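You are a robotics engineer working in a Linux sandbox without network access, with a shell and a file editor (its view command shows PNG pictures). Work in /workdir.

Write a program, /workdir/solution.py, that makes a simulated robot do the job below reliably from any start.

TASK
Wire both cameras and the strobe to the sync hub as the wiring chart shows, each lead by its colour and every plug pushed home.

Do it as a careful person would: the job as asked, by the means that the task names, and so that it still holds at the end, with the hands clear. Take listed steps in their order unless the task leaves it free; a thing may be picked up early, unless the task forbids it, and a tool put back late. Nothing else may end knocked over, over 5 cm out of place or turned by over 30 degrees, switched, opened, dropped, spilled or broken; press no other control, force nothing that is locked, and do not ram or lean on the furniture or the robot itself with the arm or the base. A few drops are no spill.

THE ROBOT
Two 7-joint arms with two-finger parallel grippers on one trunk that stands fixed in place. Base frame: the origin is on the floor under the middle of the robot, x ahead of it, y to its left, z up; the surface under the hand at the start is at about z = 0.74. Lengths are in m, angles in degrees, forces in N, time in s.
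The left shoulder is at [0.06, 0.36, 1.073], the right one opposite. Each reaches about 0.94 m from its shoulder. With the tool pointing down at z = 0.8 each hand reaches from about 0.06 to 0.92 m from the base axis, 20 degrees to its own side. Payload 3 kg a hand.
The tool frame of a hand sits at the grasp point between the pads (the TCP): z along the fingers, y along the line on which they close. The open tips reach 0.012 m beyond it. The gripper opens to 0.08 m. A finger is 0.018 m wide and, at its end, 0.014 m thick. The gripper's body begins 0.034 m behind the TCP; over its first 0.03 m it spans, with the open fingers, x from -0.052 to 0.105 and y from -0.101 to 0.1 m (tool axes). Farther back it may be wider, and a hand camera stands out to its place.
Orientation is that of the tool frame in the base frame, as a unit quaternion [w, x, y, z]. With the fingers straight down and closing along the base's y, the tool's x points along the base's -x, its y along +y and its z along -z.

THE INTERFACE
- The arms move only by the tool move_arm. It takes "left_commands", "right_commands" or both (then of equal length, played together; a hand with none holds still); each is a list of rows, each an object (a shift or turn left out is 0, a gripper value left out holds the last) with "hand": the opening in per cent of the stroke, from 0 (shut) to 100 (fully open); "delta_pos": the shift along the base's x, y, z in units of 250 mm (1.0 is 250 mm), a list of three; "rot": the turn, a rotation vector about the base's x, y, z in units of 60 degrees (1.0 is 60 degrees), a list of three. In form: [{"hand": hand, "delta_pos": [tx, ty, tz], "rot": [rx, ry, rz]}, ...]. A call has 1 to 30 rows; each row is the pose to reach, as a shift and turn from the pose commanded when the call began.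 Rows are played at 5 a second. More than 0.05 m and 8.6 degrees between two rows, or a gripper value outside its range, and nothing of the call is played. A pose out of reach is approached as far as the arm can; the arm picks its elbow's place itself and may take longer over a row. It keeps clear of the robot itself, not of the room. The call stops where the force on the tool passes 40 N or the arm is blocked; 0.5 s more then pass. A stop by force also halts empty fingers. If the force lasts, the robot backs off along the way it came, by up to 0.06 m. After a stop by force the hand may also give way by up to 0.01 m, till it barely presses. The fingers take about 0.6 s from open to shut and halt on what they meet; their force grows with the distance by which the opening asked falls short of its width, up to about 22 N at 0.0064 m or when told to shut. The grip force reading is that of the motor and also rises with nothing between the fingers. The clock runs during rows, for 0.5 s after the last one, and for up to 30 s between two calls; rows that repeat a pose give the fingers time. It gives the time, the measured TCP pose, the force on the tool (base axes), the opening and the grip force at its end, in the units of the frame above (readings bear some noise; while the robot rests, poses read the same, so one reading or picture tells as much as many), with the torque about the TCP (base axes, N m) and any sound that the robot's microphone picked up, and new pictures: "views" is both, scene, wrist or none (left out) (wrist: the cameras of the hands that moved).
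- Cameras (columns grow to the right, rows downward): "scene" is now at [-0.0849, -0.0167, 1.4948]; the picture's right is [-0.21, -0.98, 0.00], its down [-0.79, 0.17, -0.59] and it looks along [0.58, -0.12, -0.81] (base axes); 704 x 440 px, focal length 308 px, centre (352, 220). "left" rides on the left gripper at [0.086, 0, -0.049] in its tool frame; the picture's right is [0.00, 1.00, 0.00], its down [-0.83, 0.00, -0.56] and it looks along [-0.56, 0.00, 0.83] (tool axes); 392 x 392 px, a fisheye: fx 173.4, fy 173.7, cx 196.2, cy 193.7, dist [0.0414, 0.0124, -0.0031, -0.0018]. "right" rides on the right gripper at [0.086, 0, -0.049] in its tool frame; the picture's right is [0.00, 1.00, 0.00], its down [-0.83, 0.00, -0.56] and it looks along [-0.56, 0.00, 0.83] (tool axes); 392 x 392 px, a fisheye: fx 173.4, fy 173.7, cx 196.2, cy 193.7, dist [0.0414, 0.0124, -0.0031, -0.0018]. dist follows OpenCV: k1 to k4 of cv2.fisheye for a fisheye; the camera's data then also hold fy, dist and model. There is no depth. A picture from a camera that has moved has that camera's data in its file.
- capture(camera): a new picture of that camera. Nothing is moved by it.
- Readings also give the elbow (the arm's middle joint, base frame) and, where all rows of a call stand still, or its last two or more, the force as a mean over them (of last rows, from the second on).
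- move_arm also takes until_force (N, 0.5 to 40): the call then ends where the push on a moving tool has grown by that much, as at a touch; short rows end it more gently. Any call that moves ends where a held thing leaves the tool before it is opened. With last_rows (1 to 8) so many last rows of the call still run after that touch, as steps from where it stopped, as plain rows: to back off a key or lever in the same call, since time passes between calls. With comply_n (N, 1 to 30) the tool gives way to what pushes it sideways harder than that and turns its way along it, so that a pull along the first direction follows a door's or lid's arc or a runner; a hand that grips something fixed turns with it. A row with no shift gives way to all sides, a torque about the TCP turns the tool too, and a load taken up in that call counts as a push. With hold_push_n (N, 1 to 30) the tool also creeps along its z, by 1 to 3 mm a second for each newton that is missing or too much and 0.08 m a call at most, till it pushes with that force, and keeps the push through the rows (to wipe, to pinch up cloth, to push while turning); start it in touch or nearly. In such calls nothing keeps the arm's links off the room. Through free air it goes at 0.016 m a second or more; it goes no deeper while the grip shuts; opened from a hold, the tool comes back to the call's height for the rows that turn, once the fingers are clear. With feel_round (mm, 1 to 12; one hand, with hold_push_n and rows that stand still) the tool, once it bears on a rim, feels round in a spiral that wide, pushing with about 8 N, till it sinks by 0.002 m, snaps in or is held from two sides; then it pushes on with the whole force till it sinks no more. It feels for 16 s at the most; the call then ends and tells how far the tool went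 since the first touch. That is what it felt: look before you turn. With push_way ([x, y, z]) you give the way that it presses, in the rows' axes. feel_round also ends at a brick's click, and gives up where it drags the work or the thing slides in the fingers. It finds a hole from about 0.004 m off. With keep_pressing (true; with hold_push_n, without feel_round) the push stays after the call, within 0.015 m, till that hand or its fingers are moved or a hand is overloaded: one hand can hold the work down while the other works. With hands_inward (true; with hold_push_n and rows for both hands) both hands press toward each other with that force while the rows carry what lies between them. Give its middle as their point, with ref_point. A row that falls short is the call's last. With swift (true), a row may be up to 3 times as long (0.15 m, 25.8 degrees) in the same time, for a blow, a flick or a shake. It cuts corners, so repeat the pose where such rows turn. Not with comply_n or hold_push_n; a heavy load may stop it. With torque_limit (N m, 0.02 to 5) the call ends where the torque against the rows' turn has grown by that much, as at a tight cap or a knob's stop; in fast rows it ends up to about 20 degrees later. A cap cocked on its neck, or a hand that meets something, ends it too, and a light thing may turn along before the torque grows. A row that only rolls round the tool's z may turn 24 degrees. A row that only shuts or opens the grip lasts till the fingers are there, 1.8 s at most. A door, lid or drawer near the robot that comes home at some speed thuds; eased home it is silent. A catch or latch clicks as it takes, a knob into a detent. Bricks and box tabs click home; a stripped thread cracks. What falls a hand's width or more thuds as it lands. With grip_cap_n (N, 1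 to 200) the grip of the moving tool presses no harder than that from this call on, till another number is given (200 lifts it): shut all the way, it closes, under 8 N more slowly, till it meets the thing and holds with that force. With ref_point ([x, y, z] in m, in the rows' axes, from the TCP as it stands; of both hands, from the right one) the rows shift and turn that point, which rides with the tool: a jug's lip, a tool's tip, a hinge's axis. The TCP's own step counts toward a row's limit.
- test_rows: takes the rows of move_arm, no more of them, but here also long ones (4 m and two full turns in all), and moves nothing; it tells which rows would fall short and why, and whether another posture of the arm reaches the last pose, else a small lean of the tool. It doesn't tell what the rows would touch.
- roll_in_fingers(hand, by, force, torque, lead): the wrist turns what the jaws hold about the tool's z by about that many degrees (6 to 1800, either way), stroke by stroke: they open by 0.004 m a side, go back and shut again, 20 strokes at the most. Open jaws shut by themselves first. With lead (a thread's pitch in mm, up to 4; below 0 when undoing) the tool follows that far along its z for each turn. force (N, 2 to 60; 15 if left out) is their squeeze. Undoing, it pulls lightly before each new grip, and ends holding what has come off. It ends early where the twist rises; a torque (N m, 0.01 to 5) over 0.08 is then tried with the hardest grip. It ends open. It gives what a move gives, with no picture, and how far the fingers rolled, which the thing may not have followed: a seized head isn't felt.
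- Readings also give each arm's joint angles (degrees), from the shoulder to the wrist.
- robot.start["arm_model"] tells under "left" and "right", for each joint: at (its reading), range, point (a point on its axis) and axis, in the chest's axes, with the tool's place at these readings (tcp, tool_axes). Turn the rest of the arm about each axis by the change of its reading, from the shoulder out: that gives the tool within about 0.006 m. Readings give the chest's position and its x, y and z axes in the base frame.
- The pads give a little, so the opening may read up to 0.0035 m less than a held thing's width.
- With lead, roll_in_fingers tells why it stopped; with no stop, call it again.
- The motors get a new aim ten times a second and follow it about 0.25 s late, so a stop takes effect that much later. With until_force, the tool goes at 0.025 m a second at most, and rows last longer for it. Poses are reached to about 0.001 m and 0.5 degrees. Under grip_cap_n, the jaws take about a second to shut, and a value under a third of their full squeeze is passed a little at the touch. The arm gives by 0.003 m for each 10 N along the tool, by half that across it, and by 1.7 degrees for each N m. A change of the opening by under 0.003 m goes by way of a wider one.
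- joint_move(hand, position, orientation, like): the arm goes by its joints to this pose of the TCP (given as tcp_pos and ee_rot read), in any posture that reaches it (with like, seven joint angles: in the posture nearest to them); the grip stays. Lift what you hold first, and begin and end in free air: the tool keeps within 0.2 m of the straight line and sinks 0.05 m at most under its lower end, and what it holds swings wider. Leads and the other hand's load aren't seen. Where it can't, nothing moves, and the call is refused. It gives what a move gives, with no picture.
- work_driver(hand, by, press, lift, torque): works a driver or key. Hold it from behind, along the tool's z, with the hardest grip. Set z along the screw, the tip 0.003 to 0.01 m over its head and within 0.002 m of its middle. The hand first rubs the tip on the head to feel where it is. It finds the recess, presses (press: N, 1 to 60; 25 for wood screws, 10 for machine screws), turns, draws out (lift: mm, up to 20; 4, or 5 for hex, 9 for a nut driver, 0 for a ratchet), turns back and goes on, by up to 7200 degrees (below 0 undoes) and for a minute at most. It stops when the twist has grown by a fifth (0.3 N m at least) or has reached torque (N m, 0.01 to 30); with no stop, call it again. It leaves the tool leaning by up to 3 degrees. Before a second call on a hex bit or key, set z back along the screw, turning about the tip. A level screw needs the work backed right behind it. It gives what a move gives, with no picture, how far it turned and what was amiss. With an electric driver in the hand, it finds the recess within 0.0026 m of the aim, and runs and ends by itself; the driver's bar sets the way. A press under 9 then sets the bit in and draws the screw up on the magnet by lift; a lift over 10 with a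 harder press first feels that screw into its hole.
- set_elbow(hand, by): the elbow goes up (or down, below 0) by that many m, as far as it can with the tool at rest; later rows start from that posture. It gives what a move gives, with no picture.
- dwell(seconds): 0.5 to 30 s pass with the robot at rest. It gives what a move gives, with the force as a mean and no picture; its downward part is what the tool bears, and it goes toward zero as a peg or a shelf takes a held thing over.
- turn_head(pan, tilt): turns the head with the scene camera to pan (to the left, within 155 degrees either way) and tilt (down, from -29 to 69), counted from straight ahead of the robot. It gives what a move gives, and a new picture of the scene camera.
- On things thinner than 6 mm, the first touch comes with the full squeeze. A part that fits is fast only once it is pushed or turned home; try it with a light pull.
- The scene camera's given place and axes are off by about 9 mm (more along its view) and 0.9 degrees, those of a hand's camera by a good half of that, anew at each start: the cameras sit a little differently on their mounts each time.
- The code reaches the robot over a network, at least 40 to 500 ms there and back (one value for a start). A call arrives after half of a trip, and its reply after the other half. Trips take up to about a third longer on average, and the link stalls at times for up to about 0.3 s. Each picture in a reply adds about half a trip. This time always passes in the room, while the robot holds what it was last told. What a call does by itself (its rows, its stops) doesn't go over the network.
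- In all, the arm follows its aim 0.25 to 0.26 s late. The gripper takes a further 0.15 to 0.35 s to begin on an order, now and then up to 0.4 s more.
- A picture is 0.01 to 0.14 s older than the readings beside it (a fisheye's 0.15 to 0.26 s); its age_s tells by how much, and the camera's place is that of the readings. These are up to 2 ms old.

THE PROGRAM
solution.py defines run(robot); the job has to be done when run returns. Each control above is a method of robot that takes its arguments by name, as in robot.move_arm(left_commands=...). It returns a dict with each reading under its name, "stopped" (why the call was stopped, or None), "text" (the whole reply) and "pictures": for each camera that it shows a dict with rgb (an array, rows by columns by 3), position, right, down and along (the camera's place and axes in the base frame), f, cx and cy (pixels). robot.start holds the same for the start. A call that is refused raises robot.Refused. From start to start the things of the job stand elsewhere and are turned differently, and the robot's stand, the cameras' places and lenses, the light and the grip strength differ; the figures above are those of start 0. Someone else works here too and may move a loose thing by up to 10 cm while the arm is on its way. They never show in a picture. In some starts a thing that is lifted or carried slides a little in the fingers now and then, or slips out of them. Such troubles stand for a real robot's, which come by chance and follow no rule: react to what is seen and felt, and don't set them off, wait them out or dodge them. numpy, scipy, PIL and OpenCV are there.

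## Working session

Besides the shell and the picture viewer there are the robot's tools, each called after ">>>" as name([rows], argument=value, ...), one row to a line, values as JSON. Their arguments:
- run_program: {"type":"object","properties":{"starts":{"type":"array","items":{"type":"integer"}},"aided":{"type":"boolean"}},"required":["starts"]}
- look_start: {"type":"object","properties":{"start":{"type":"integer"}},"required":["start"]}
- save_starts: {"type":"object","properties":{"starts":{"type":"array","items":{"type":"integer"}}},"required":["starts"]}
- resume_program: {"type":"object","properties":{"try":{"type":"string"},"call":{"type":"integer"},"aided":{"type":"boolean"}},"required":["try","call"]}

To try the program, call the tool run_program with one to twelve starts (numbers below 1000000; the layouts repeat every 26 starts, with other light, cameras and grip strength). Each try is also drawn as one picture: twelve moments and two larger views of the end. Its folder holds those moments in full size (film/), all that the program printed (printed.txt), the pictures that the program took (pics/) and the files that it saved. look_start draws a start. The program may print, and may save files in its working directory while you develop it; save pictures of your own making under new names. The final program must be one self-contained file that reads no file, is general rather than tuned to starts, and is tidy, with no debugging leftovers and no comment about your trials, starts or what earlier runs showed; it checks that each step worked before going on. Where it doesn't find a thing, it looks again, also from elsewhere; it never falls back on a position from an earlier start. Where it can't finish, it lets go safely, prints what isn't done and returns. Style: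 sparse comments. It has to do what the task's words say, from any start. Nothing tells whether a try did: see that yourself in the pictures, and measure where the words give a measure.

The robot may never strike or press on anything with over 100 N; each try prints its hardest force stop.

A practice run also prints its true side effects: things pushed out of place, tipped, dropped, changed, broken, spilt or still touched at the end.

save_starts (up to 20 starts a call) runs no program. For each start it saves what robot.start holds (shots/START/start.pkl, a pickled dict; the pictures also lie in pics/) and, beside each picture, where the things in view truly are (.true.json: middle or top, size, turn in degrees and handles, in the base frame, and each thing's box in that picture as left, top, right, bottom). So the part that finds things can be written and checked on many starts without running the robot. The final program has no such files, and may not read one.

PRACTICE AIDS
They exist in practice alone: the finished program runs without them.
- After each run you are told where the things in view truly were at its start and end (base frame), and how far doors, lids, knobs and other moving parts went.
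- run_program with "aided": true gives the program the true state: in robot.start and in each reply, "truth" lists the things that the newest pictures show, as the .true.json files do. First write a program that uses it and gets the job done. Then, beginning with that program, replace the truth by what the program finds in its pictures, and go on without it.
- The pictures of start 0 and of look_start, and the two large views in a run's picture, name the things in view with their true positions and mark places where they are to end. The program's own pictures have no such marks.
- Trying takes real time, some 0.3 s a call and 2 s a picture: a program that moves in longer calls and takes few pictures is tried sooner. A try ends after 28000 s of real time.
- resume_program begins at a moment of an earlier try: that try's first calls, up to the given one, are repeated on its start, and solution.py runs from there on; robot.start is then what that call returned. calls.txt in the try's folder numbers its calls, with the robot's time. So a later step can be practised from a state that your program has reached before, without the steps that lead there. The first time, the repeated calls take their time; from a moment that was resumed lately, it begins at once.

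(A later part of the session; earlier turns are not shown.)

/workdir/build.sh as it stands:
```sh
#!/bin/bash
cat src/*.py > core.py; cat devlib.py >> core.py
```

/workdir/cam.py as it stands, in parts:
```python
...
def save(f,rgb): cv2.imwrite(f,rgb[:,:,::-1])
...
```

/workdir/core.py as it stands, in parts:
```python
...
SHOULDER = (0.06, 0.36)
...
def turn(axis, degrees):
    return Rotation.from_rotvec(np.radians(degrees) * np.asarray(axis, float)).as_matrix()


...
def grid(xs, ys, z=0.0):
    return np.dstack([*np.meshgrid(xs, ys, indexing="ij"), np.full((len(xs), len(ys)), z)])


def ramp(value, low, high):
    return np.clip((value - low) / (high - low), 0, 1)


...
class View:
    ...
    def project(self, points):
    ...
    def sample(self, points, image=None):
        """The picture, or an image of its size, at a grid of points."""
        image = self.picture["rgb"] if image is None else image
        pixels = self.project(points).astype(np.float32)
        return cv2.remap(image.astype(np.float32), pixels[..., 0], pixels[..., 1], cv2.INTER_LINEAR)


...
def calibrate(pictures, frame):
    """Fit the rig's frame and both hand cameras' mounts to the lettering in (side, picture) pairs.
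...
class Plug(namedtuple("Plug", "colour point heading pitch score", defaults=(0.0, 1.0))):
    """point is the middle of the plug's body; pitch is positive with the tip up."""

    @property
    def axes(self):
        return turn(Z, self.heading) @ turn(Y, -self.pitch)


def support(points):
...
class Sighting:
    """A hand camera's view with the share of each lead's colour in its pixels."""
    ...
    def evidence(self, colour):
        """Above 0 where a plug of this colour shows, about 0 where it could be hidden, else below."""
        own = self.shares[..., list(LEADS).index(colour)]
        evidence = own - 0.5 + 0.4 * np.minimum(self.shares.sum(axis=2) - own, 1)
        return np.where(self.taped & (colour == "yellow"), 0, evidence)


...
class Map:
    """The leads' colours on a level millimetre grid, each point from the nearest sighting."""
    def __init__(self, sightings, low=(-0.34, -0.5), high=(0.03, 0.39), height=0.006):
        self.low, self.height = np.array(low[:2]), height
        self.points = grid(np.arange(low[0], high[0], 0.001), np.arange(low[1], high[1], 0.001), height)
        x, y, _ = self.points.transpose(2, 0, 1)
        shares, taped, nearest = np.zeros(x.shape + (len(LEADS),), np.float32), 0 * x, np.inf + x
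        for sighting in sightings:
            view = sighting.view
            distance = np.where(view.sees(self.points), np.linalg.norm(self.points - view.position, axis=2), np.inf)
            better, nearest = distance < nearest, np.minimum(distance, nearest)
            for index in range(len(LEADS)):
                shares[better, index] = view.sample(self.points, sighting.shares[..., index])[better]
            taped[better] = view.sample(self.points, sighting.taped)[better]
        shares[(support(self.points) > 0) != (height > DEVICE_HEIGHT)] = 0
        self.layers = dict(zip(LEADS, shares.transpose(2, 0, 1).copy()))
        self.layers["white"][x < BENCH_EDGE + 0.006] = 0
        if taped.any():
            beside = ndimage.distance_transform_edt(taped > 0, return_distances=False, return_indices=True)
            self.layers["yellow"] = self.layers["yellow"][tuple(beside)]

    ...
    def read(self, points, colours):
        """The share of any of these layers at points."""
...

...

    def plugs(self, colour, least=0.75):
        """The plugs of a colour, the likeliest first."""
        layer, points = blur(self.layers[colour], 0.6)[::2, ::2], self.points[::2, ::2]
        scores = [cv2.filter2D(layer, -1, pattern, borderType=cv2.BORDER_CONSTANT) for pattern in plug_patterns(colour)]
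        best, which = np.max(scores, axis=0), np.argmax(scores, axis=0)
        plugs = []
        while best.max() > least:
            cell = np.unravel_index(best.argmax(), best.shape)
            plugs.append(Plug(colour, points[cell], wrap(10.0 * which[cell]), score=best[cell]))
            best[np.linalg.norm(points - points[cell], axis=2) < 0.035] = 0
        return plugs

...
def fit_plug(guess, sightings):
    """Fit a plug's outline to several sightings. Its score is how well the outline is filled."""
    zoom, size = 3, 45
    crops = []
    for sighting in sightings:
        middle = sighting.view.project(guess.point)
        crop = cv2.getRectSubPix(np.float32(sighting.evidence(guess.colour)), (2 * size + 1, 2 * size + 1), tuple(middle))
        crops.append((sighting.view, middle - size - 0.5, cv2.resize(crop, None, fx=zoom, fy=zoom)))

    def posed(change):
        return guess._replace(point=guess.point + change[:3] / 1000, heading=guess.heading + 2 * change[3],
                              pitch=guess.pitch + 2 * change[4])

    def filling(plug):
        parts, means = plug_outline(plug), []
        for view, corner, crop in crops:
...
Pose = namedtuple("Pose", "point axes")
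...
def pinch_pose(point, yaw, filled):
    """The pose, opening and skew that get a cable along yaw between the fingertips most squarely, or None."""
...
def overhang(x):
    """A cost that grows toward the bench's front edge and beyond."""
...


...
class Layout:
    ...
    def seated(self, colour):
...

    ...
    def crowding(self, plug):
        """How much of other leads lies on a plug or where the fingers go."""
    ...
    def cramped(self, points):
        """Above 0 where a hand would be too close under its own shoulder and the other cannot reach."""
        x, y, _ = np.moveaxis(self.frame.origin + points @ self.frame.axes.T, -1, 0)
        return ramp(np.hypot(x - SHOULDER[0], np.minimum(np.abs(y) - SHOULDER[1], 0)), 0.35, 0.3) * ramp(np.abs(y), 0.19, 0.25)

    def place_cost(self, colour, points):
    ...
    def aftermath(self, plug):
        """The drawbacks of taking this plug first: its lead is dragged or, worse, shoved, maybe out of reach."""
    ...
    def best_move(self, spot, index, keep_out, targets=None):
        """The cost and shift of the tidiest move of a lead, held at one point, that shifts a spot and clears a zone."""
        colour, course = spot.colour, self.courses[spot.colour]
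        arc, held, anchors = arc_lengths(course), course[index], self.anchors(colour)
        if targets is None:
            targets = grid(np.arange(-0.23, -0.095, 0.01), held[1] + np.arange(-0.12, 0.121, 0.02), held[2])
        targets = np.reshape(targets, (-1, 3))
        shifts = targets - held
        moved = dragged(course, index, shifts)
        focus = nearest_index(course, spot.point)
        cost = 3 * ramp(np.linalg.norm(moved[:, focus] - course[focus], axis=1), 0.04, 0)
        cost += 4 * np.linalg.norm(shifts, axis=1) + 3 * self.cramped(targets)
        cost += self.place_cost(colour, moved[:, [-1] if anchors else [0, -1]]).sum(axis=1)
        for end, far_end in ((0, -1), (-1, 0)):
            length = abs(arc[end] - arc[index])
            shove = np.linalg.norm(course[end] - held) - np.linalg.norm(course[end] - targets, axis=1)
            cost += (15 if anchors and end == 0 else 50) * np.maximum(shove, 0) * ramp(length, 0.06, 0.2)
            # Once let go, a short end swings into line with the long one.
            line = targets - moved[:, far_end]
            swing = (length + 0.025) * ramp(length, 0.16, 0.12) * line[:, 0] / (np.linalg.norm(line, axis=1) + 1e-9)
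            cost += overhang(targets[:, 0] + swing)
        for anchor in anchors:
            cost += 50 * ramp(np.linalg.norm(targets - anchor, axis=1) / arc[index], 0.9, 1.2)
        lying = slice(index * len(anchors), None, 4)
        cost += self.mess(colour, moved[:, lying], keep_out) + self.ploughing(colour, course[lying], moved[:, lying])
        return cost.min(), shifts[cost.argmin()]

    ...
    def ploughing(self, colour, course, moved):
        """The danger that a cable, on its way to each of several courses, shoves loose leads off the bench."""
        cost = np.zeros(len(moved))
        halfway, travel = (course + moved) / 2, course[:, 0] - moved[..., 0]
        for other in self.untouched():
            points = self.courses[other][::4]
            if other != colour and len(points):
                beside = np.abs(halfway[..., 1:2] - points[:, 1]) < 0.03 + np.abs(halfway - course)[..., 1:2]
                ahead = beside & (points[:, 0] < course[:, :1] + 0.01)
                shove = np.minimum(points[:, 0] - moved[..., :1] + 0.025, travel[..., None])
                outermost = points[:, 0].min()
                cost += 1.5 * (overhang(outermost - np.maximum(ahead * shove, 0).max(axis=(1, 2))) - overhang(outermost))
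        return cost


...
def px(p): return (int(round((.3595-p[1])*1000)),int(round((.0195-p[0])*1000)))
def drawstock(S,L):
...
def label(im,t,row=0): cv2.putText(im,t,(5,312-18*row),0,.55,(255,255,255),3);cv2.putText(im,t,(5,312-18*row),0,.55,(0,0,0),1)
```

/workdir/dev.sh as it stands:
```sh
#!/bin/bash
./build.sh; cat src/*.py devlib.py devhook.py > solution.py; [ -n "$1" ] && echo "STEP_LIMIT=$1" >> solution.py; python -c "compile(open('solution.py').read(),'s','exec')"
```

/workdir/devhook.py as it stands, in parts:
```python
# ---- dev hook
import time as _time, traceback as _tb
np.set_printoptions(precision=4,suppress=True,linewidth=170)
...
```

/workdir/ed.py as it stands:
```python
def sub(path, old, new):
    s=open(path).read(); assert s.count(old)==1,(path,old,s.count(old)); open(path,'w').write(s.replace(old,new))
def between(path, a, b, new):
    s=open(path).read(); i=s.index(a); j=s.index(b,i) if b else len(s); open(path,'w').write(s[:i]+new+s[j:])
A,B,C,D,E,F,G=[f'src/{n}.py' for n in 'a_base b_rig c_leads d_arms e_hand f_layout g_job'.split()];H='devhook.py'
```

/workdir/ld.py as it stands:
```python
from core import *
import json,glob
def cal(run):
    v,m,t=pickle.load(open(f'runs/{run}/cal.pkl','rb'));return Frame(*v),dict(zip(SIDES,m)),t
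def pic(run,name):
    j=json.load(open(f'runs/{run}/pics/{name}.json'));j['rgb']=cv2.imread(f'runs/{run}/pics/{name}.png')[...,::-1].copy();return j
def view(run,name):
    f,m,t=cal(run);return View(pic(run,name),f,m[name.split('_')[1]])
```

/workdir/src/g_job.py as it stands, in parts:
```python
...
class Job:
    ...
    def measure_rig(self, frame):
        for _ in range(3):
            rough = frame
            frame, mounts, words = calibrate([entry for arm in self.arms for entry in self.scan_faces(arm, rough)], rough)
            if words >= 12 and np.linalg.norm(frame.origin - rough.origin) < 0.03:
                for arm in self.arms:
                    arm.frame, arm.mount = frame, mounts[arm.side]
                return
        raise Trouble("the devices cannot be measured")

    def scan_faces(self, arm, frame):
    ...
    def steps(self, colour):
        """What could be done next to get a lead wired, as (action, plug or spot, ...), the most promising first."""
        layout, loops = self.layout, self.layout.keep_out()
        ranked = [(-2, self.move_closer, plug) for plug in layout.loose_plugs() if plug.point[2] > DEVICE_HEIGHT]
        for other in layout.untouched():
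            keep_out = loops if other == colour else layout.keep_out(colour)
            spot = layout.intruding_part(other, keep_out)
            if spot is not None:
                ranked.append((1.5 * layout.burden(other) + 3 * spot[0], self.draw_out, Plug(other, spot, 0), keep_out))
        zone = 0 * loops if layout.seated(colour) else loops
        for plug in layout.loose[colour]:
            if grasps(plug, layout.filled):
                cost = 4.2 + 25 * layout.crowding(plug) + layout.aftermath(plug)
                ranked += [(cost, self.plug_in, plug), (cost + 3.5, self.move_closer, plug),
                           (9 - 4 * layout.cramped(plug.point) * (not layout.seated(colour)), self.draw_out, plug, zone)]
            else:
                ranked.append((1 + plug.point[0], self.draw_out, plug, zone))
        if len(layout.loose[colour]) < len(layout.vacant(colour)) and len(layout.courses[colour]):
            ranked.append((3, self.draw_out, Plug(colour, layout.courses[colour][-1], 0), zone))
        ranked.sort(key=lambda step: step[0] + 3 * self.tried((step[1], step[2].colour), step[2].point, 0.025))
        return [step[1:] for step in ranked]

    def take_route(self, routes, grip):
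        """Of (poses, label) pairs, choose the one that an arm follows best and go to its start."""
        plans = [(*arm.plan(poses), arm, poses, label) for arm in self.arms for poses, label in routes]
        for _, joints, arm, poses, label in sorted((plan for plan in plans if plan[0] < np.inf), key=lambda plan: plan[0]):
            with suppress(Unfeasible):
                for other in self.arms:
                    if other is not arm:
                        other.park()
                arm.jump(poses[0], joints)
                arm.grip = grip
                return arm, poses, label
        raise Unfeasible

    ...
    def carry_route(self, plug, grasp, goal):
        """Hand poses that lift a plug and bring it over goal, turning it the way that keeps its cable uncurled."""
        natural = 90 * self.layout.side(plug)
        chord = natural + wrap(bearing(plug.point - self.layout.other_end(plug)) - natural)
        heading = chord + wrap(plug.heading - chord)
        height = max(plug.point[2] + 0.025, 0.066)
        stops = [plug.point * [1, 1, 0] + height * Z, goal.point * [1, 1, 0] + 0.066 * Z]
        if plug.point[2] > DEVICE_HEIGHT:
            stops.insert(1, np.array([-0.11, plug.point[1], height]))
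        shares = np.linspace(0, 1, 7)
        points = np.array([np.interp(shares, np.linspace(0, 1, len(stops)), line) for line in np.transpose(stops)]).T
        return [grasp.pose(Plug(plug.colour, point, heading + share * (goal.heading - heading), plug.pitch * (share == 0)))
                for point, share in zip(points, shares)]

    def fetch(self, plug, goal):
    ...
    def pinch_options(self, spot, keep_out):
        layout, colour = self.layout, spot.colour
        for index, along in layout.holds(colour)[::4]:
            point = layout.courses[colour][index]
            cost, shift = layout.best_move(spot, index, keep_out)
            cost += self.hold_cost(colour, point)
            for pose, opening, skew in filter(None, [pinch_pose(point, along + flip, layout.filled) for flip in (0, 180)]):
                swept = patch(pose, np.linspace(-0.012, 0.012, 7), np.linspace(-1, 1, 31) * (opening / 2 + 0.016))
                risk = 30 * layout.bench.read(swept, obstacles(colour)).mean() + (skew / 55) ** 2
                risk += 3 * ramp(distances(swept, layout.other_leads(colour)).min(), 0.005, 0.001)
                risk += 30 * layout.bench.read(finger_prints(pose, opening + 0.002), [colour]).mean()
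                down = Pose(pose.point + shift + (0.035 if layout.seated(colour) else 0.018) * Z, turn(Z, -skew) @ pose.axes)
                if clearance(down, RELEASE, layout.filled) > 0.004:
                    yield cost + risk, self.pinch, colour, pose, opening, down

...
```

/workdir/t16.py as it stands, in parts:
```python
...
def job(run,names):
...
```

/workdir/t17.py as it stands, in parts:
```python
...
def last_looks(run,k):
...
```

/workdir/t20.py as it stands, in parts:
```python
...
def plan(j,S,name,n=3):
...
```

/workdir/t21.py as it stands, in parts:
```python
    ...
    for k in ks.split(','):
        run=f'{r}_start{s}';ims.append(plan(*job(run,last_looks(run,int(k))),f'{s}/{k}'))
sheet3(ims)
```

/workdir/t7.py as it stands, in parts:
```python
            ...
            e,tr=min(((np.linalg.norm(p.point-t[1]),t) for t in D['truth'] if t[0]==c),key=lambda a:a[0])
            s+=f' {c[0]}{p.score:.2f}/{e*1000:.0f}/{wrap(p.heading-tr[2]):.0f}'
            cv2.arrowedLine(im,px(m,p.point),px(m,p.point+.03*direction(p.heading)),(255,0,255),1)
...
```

View /workdir/v/b.png

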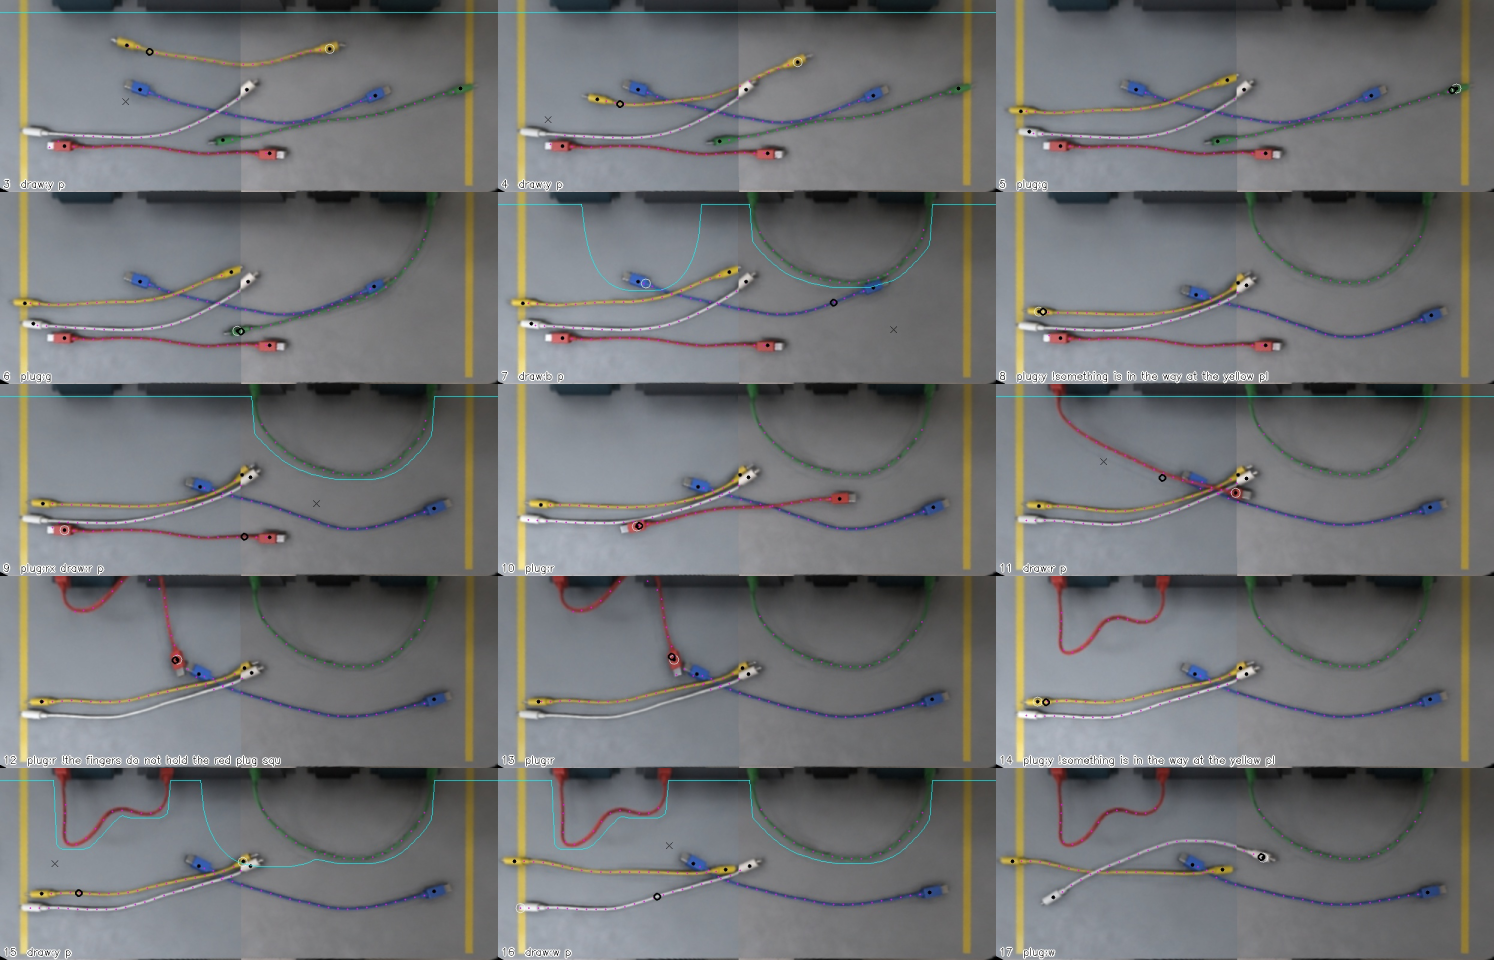

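View /workdir/v/a.png

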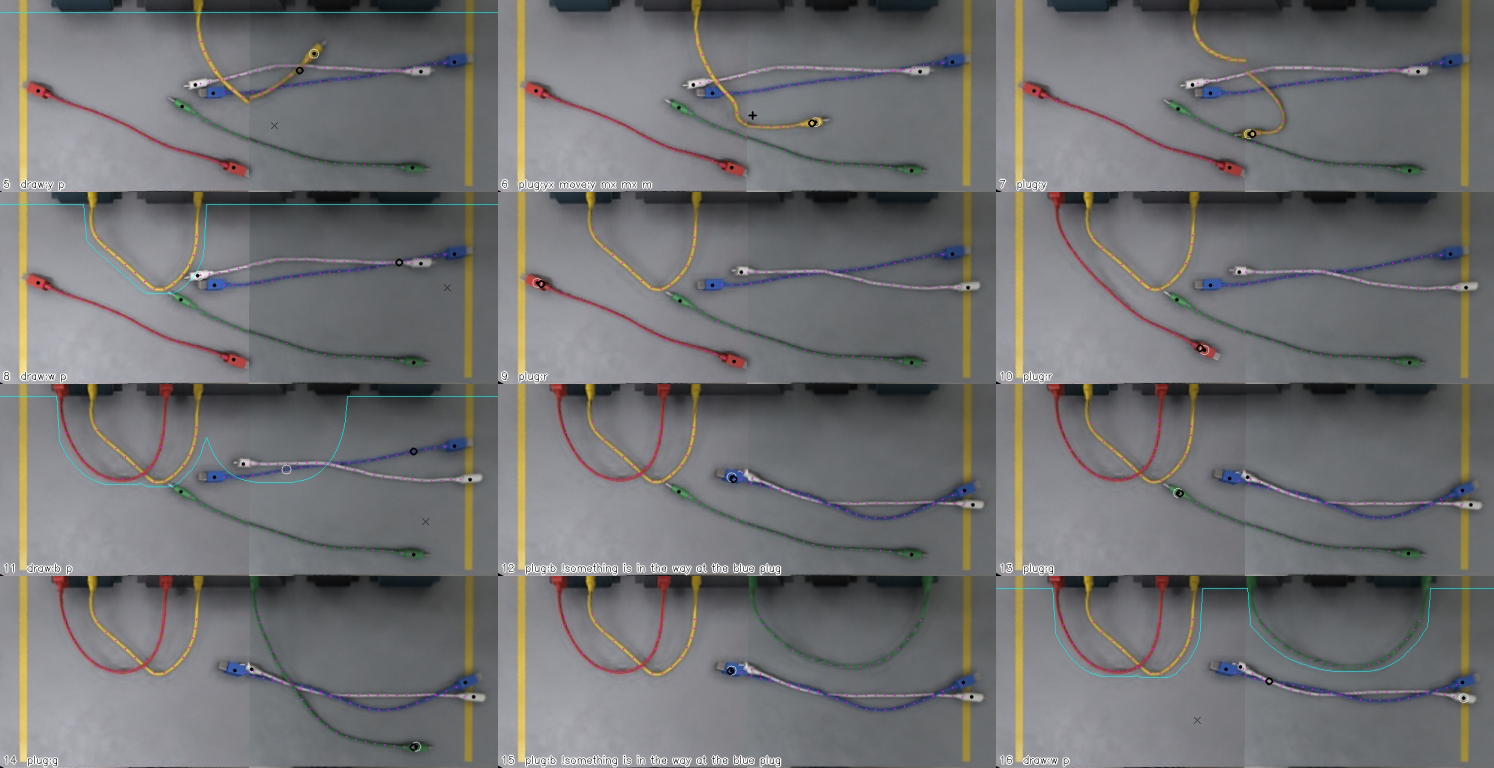

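```bash
cd /workdir && cat t17.py | head -30; for s in 18 32 33 40 41 4; do echo -n "$s: "; grep -h "MISSING\|STOCK" runs/024_start$s/log.txt | awk '/STOCK/{k=$4} /MISSING/{printf "%s:%s ",k,$4}'; echo; done
```

```text
from t16 import *
import re,os
def last_looks(run,k):
    line=[l for l in open(f'runs/{run}/log.txt') if f'STOCK {k} ' in l][0];n=int(line.split('pic ')[1].split('_')[0])
    P=sorted((int(f.split('_')[0]),f[:-4]) for f in os.listdir(f'runs/{run}/pics') if f.endswith('png') and int(f.split('_')[0])<=n)
    if len(P)>=4 and P[-4][0]>=n-6 and 'left' in P[-4][1] and 'right' in P[-3][1] and P[-3][0]==P[-4][0]+1: P=P[:-2]
    return [P[-2][1],P[-1][1]]
if __name__=='__main__':
  for s,c in ((3,'yellow'),(18,'yellow'),(17,'yellow'),(5,'white'),(7,'blue'),(22,'blue')):
    run=f'019_start{s}';j,S=job(run,last_looks(run,0))
    def tr(routes,grip):
        p=routes[0][0][2];print('   route',p.point.round(4),round(bearing(-p.axes[:,0])),grip,round(clearance(p,grip,[]),4),[round(a.plan(routes[0][0])[0],1) for a in j.arms]);raise KeyError
    j.take_route=tr
    for p in j.layout.loose[c]:
        P=j.pinches(p);print(s,c,p.point.round(3),[(round(q.cost,2),q.skew) for q in P[:1]])
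        try: j.rake(p)
        except KeyError: pass
        except Unfeasible: print('   no rake')
    print('    d range',(-1000*j.layout.courses[c][::15,0]).round())
18: 4:white 5:white 
32: 1:white 2:white 3:white 7:white 9:white 10:white 11:white 13:white 14:white 
33: 1:green 2:green 3:green 6:green 8:white 
40: 5:green 11:green 13:white 15:white 
41: 16:white 19:blue 
4: 8:white 
```

```bash
cd /workdir && cat t16.py | head -20; cat > t29.py <<'E'
from t17 import *
ims=[]
for a in sys.argv[1:]:
    r,s,k,c=a.split(':');run=f'{r}_start{s}';j,S=job(run,last_looks(run,int(k)))
    M=Map(S);im=drawstock(S,j.layout);L=M.layers[c][::-1,::-1]
    h,w=im.shape[:2];L=L[10:10+h,30:30+w]
    lay=np.uint8(np.dstack([L]*3)*255)
    P=M.plugs(c,0.45)
    for p in P: cv2.putText(lay,f'{p.score:.2f}',px(p.point-[0.03,-0.02,0]),0,0.7,(255,80,80),2)
    label(im,a);ims.append(cv2.resize(np.hstack([im,lay]),None,fx=.5,fy=.5,interpolation=cv2.INTER_AREA))
if len(ims)%2: ims.append(0*ims[0])
cam.save('v/a.png',np.vstack([np.hstack(ims[i:i+2]) for i in range(0,len(ims),2)]))
E
python t29.py 024:34:8:white 024:32:2:white 024:32:10:white 024:32:14:white 024:18:4:white 024:33:2:green 024:33:8:white 024:40:11:green 024:40:13:white 024:4:8:white
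```

```text
from ld import *
import cam,sys,time
class R:
    Refused=Exception
    start=pickle.load(open('shots/16/start.pkl','rb'))
SOCK={'white':LINKS['lamp'],'red':LINKS['data A'],'blue':LINKS['data B'],'yellow':LINKS['sync A'],'green':LINKS['sync B']}
def mkjob(S,f,felt=True):
    j=Job(R);j.sockets=SOCK
    for a in j.arms: a.frame=f
    j.felt={y:y for v in LINKS.values() for y in v} if felt else {}
    L=Layout(SOCK,f,S);L.find_plugs(S,[Map(S)],j.felt);L.trace_cables();j.layout=L
    return j
def job(run,names):
    f,m,t=cal(run);S=[Sighting(view(run,n),t) for n in names];return mkjob(S,f),S
def show(j,S,name):
    L=j.layout;im=drawstock(S,L);t=time.time();o=j.order()
    if not o:
        for c in LEADS: drawzone(im,Layout.keep_out(type('x',(),dict(courses={},sockets=SOCK))(),c))
        return im
    st=j.steps(o[0]);drawzone(im,L.keep_out(o[0]));s=st[0]
```

View /workdir/v/a.png

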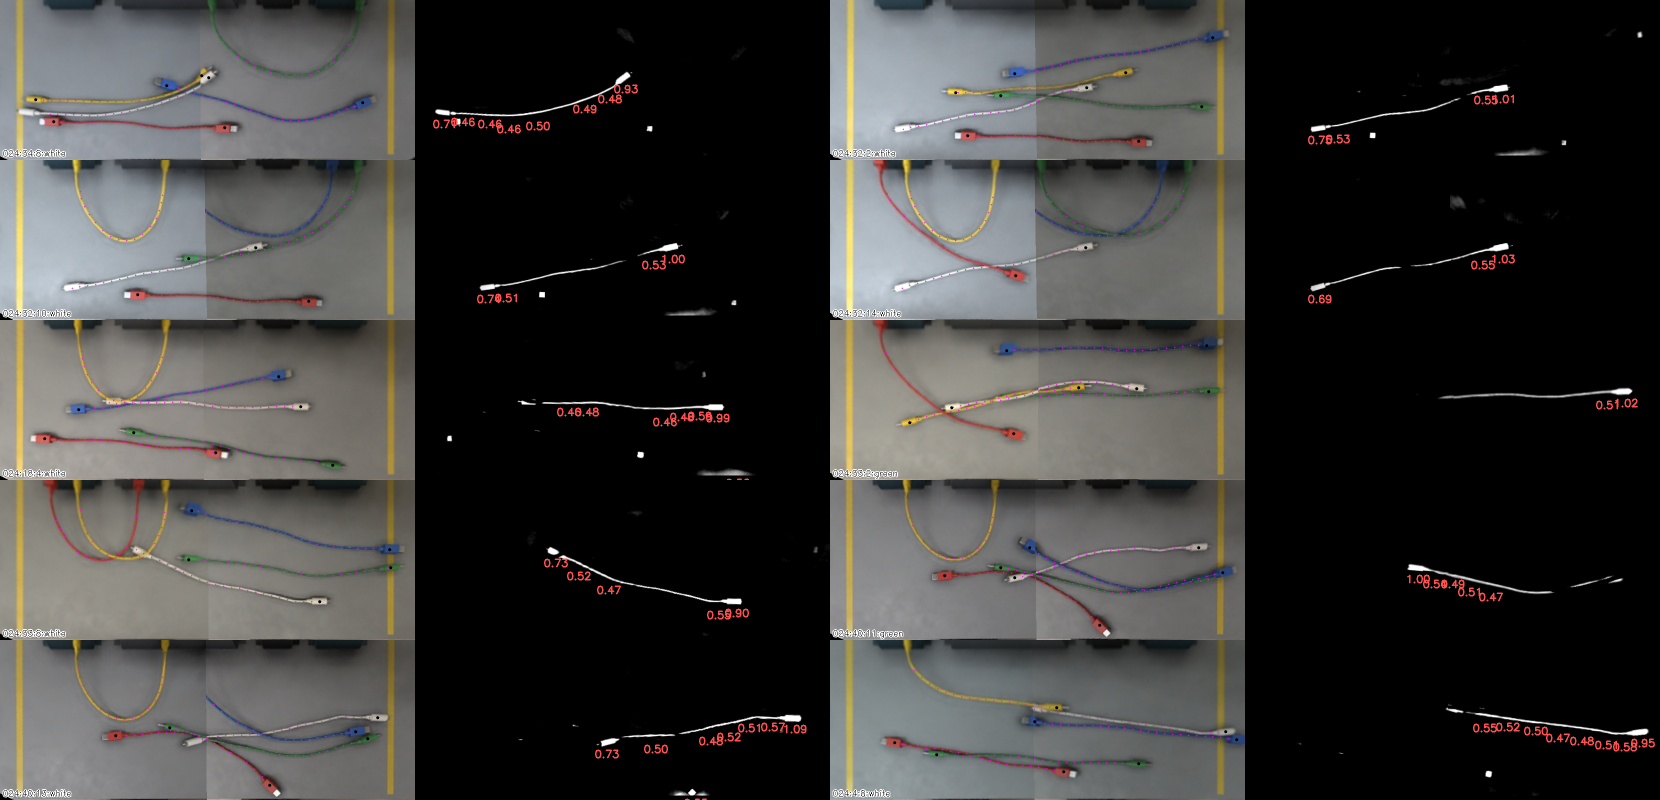

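```bash
cd /workdir && cat > t30.py <<'E'
from t17 import *
out=[]
for run in sorted(os.path.basename(r) for r in glob.glob('runs/02[134]_*')):
    try: names=last_looks(run,0)
    except Exception: continue
    f,m,t=cal(run);row=[]
    for n in names:
        v=view(run,n);s=Sighting(v,t)
        B=grid(np.arange(-0.28,-0.03,0.004),(np.arange(-0.03,0.32,0.004) if 'left' in n else np.arange(-0.42,-0.06,0.004)))
        med=cv2.medianBlur(v.picture['rgb'],31);g=v.sample(B,med).mean(axis=2);w=v.sample(B,s.shares[...,4])>0.5
        raw=v.sample(B).mean(axis=2)
        row+=[int(np.percentile(g,98)),int(np.percentile(raw[w],85)) if w.sum()>10 else 0, round(float(np.percentile((raw/g)[w],85)),2) if w.sum()>10 else 0]
    out.append((max(row[0],row[3]),run,row))
for o in sorted(out)[::-1][:8]+sorted(out)[:2]: print(o)
E
python t30.py
```

```text
(197, '021_start2', [197, 252, 1.51, 121, 178, 1.77])
(187, '024_start32', [187, 250, 1.47, 122, 193, 1.8])
(176, '023_start15', [176, 0, 0, 154, 193, 1.86])
(176, '023_start10', [176, 243, 1.8, 141, 204, 1.73])
(174, '021_start24', [174, 213, 1.49, 124, 0, 0])
(171, '024_start39', [171, 244, 1.63, 115, 157, 1.96])
(171, '023_start8', [171, 232, 1.5, 146, 183, 2.04])
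(169, '024_start34', [169, 227, 1.58, 133, 168, 2.06])
(134, '024_start38', [134, 187, 1.67, 105, 210, 2.43])
(136, '024_start40', [136, 181, 1.63, 128, 179, 1.77])
```

```bash
cd /workdir && python - <<'E'
from ed import *
sub(C,'def plugs(self, colour, least=0.75):','def plugs(self, colour, least=0.65):')
sub(F,'(15 if anchors and end == 0 else 50)','(25 if anchors and end == 0 else 50)')
E
cat src/*.py > /tmp/all.py; awk 'length>120{print FILENAME":"FNR": "length}' src/*.py; python - <<'E'
import ast,re
s=open('/tmp/all.py').read();t=ast.parse(s)
names=[n.name for n in ast.walk(t) if isinstance(n,(ast.FunctionDef,ast.ClassDef))]+[x.id for n in t.body if isinstance(n,ast.Assign) for tg in n.targets for x in ast.walk(tg) if isinstance(x,ast.Name)]+[a.asname or a.name for n in t.body if isinstance(n,(ast.Import,ast.ImportFrom)) for a in n.names]
print([n for n in names if len(re.findall(r'\b'+n+r'\b',s))<2])
for f in ast.walk(t):
    if isinstance(f,ast.FunctionDef):
        st={x.id for x in ast.walk(f) if isinstance(x,ast.Name) and isinstance(x.ctx,ast.Store)}|{a.arg for a in f.args.args}
        ld={x.id for x in ast.walk(f) if isinstance(x,ast.Name) and isinstance(x.ctx,ast.Load)}
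        if st-ld-{'_','self'}: print(f.name,st-ld-{'_','self'})
E
```

```text
src/c_leads.py:196: 122
src/f_layout.py:157: 127
src/f_layout.py:243: 121
src/g_job.py:39: 122
src/g_job.py:111: 121
src/g_job.py:122: 123
src/g_job.py:202: 123
src/g_job.py:338: 123
src/g_job.py:343: 125
['force']
__init__ {'y'}
```

```bash
cd /workdir && python - <<'E'
from ed import *
sub(D,'''    @property
    def force(self):
        return np.array(self.reading[self.side + "_force"]) @ self.frame.axes

''','')
sub(H,'import time as _time','Arm.force=property(lambda self: np.array(self.reading[self.side + "_force"]) @ self.frame.axes)\nimport time as _time')
sub(C,'        x, y, _ = self.points.transpose(2, 0, 1)\n','        x = self.points[..., 0]\n')
sub(C,'''        middle = sighting.view.project(guess.point)
        crop = cv2.getRectSubPix(np.float32(sighting.evidence(guess.colour)), (2 * size + 1, 2 * size + 1), tuple(middle))
''','''        middle, evidence = sighting.view.project(guess.point), np.float32(sighting.evidence(guess.colour))
        crop = cv2.getRectSubPix(evidence, (2 * size + 1, 2 * size + 1), tuple(middle))
''')
sub(F,'''        return ramp(np.hypot(x - SHOULDER[0], np.minimum(np.abs(y) - SHOULDER[1], 0)), 0.35, 0.3) * ramp(np.abs(y), 0.19, 0.25)
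''','''        from_shoulder = np.hypot(x - SHOULDER[0], np.minimum(np.abs(y) - SHOULDER[1], 0))
        return ramp(from_shoulder, 0.35, 0.3) * ramp(np.abs(y), 0.19, 0.25)
''')
sub(F,'''                shove = np.minimum(points[:, 0] - moved[..., :1] + 0.025, travel[..., None])
                outermost = points[:, 0].min()
                cost += 1.5 * (overhang(outermost - np.maximum(ahead * shove, 0).max(axis=(1, 2))) - overhang(outermost))
''','''                shoves = ahead * np.minimum(points[:, 0] - moved[..., :1] + 0.025, travel[..., None])
                outermost = points[:, 0].min()
                cost += 1.5 * (overhang(outermost - shoves.max(axis=(1, 2), initial=0)) - overhang(outermost))
''')
sub(G,'''            frame, mounts, words = calibrate([entry for arm in self.arms for entry in self.scan_faces(arm, rough)], rough)
''','''            pictures = [entry for arm in self.arms for entry in self.scan_faces(arm, rough)]
            frame, mounts, words = calibrate(pictures, rough)
''')
sub(G,'''                cost = 4.2 + 25 * layout.crowding(plug) + layout.aftermath(plug)
                ranked += [(cost, self.plug_in, plug), (cost + 3.5, self.move_closer, plug),
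                           (9 - 4 * layout.cramped(plug.point) * (not layout.seated(colour)), self.draw_out, plug, zone)]
''','''                cost = 4.2 + 25 * layout.crowding(plug) + layout.aftermath(plug)
                cramped = 0 if layout.seated(colour) else layout.cramped(plug.point)
                ranked += [(cost, self.plug_in, plug), (cost + 3.5, self.move_closer, plug),
                           (9 - 4 * cramped, self.draw_out, plug, zone)]
''')
sub(G,'''        for _, joints, arm, poses, label in sorted((plan for plan in plans if plan[0] < np.inf), key=lambda plan: plan[0]):
''','''        plans = sorted((plan for plan in plans if plan[0] < np.inf), key=lambda plan: plan[0])
        for _, joints, arm, poses, label in plans:
''')
sub(G,'''        return [grasp.pose(Plug(plug.colour, point, heading + share * (goal.heading - heading), plug.pitch * (share == 0)))
                for point, share in zip(points, shares)]
''','''        headings, pitches = heading + shares * (goal.heading - heading), plug.pitch * (shares == 0)
        return [grasp.pose(Plug(plug.colour, *place)) for place in zip(points, headings, pitches)]
''')
sub(G,'''            for pose, opening, skew in filter(None, [pinch_pose(point, along + flip, layout.filled) for flip in (0, 180)]):
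''','''            pinches = [pinch_pose(point, along + flip, layout.filled) for flip in (0, 180)]
            for pose, opening, skew in filter(None, pinches):
''')
sub(G,'''                down = Pose(pose.point + shift + (0.035 if layout.seated(colour) else 0.018) * Z, turn(Z, -skew) @ pose.axes)
''','''                height = 0.035 if layout.seated(colour) else 0.018
                down = Pose(pose.point + shift + height * Z, turn(Z, -skew) @ pose.axes)
''')
E
awk 'length>120{print FILENAME":"FNR": "length}' src/*.py; ./build.sh; python t20.py 023:18:12 021:20:0 && ./dev.sh 45; cp -r src src_ctx6
```

```text
18/12 wg draw:w pinch x0 2.0
20/0 ywrgb draw:w pinch x0 3.8
```

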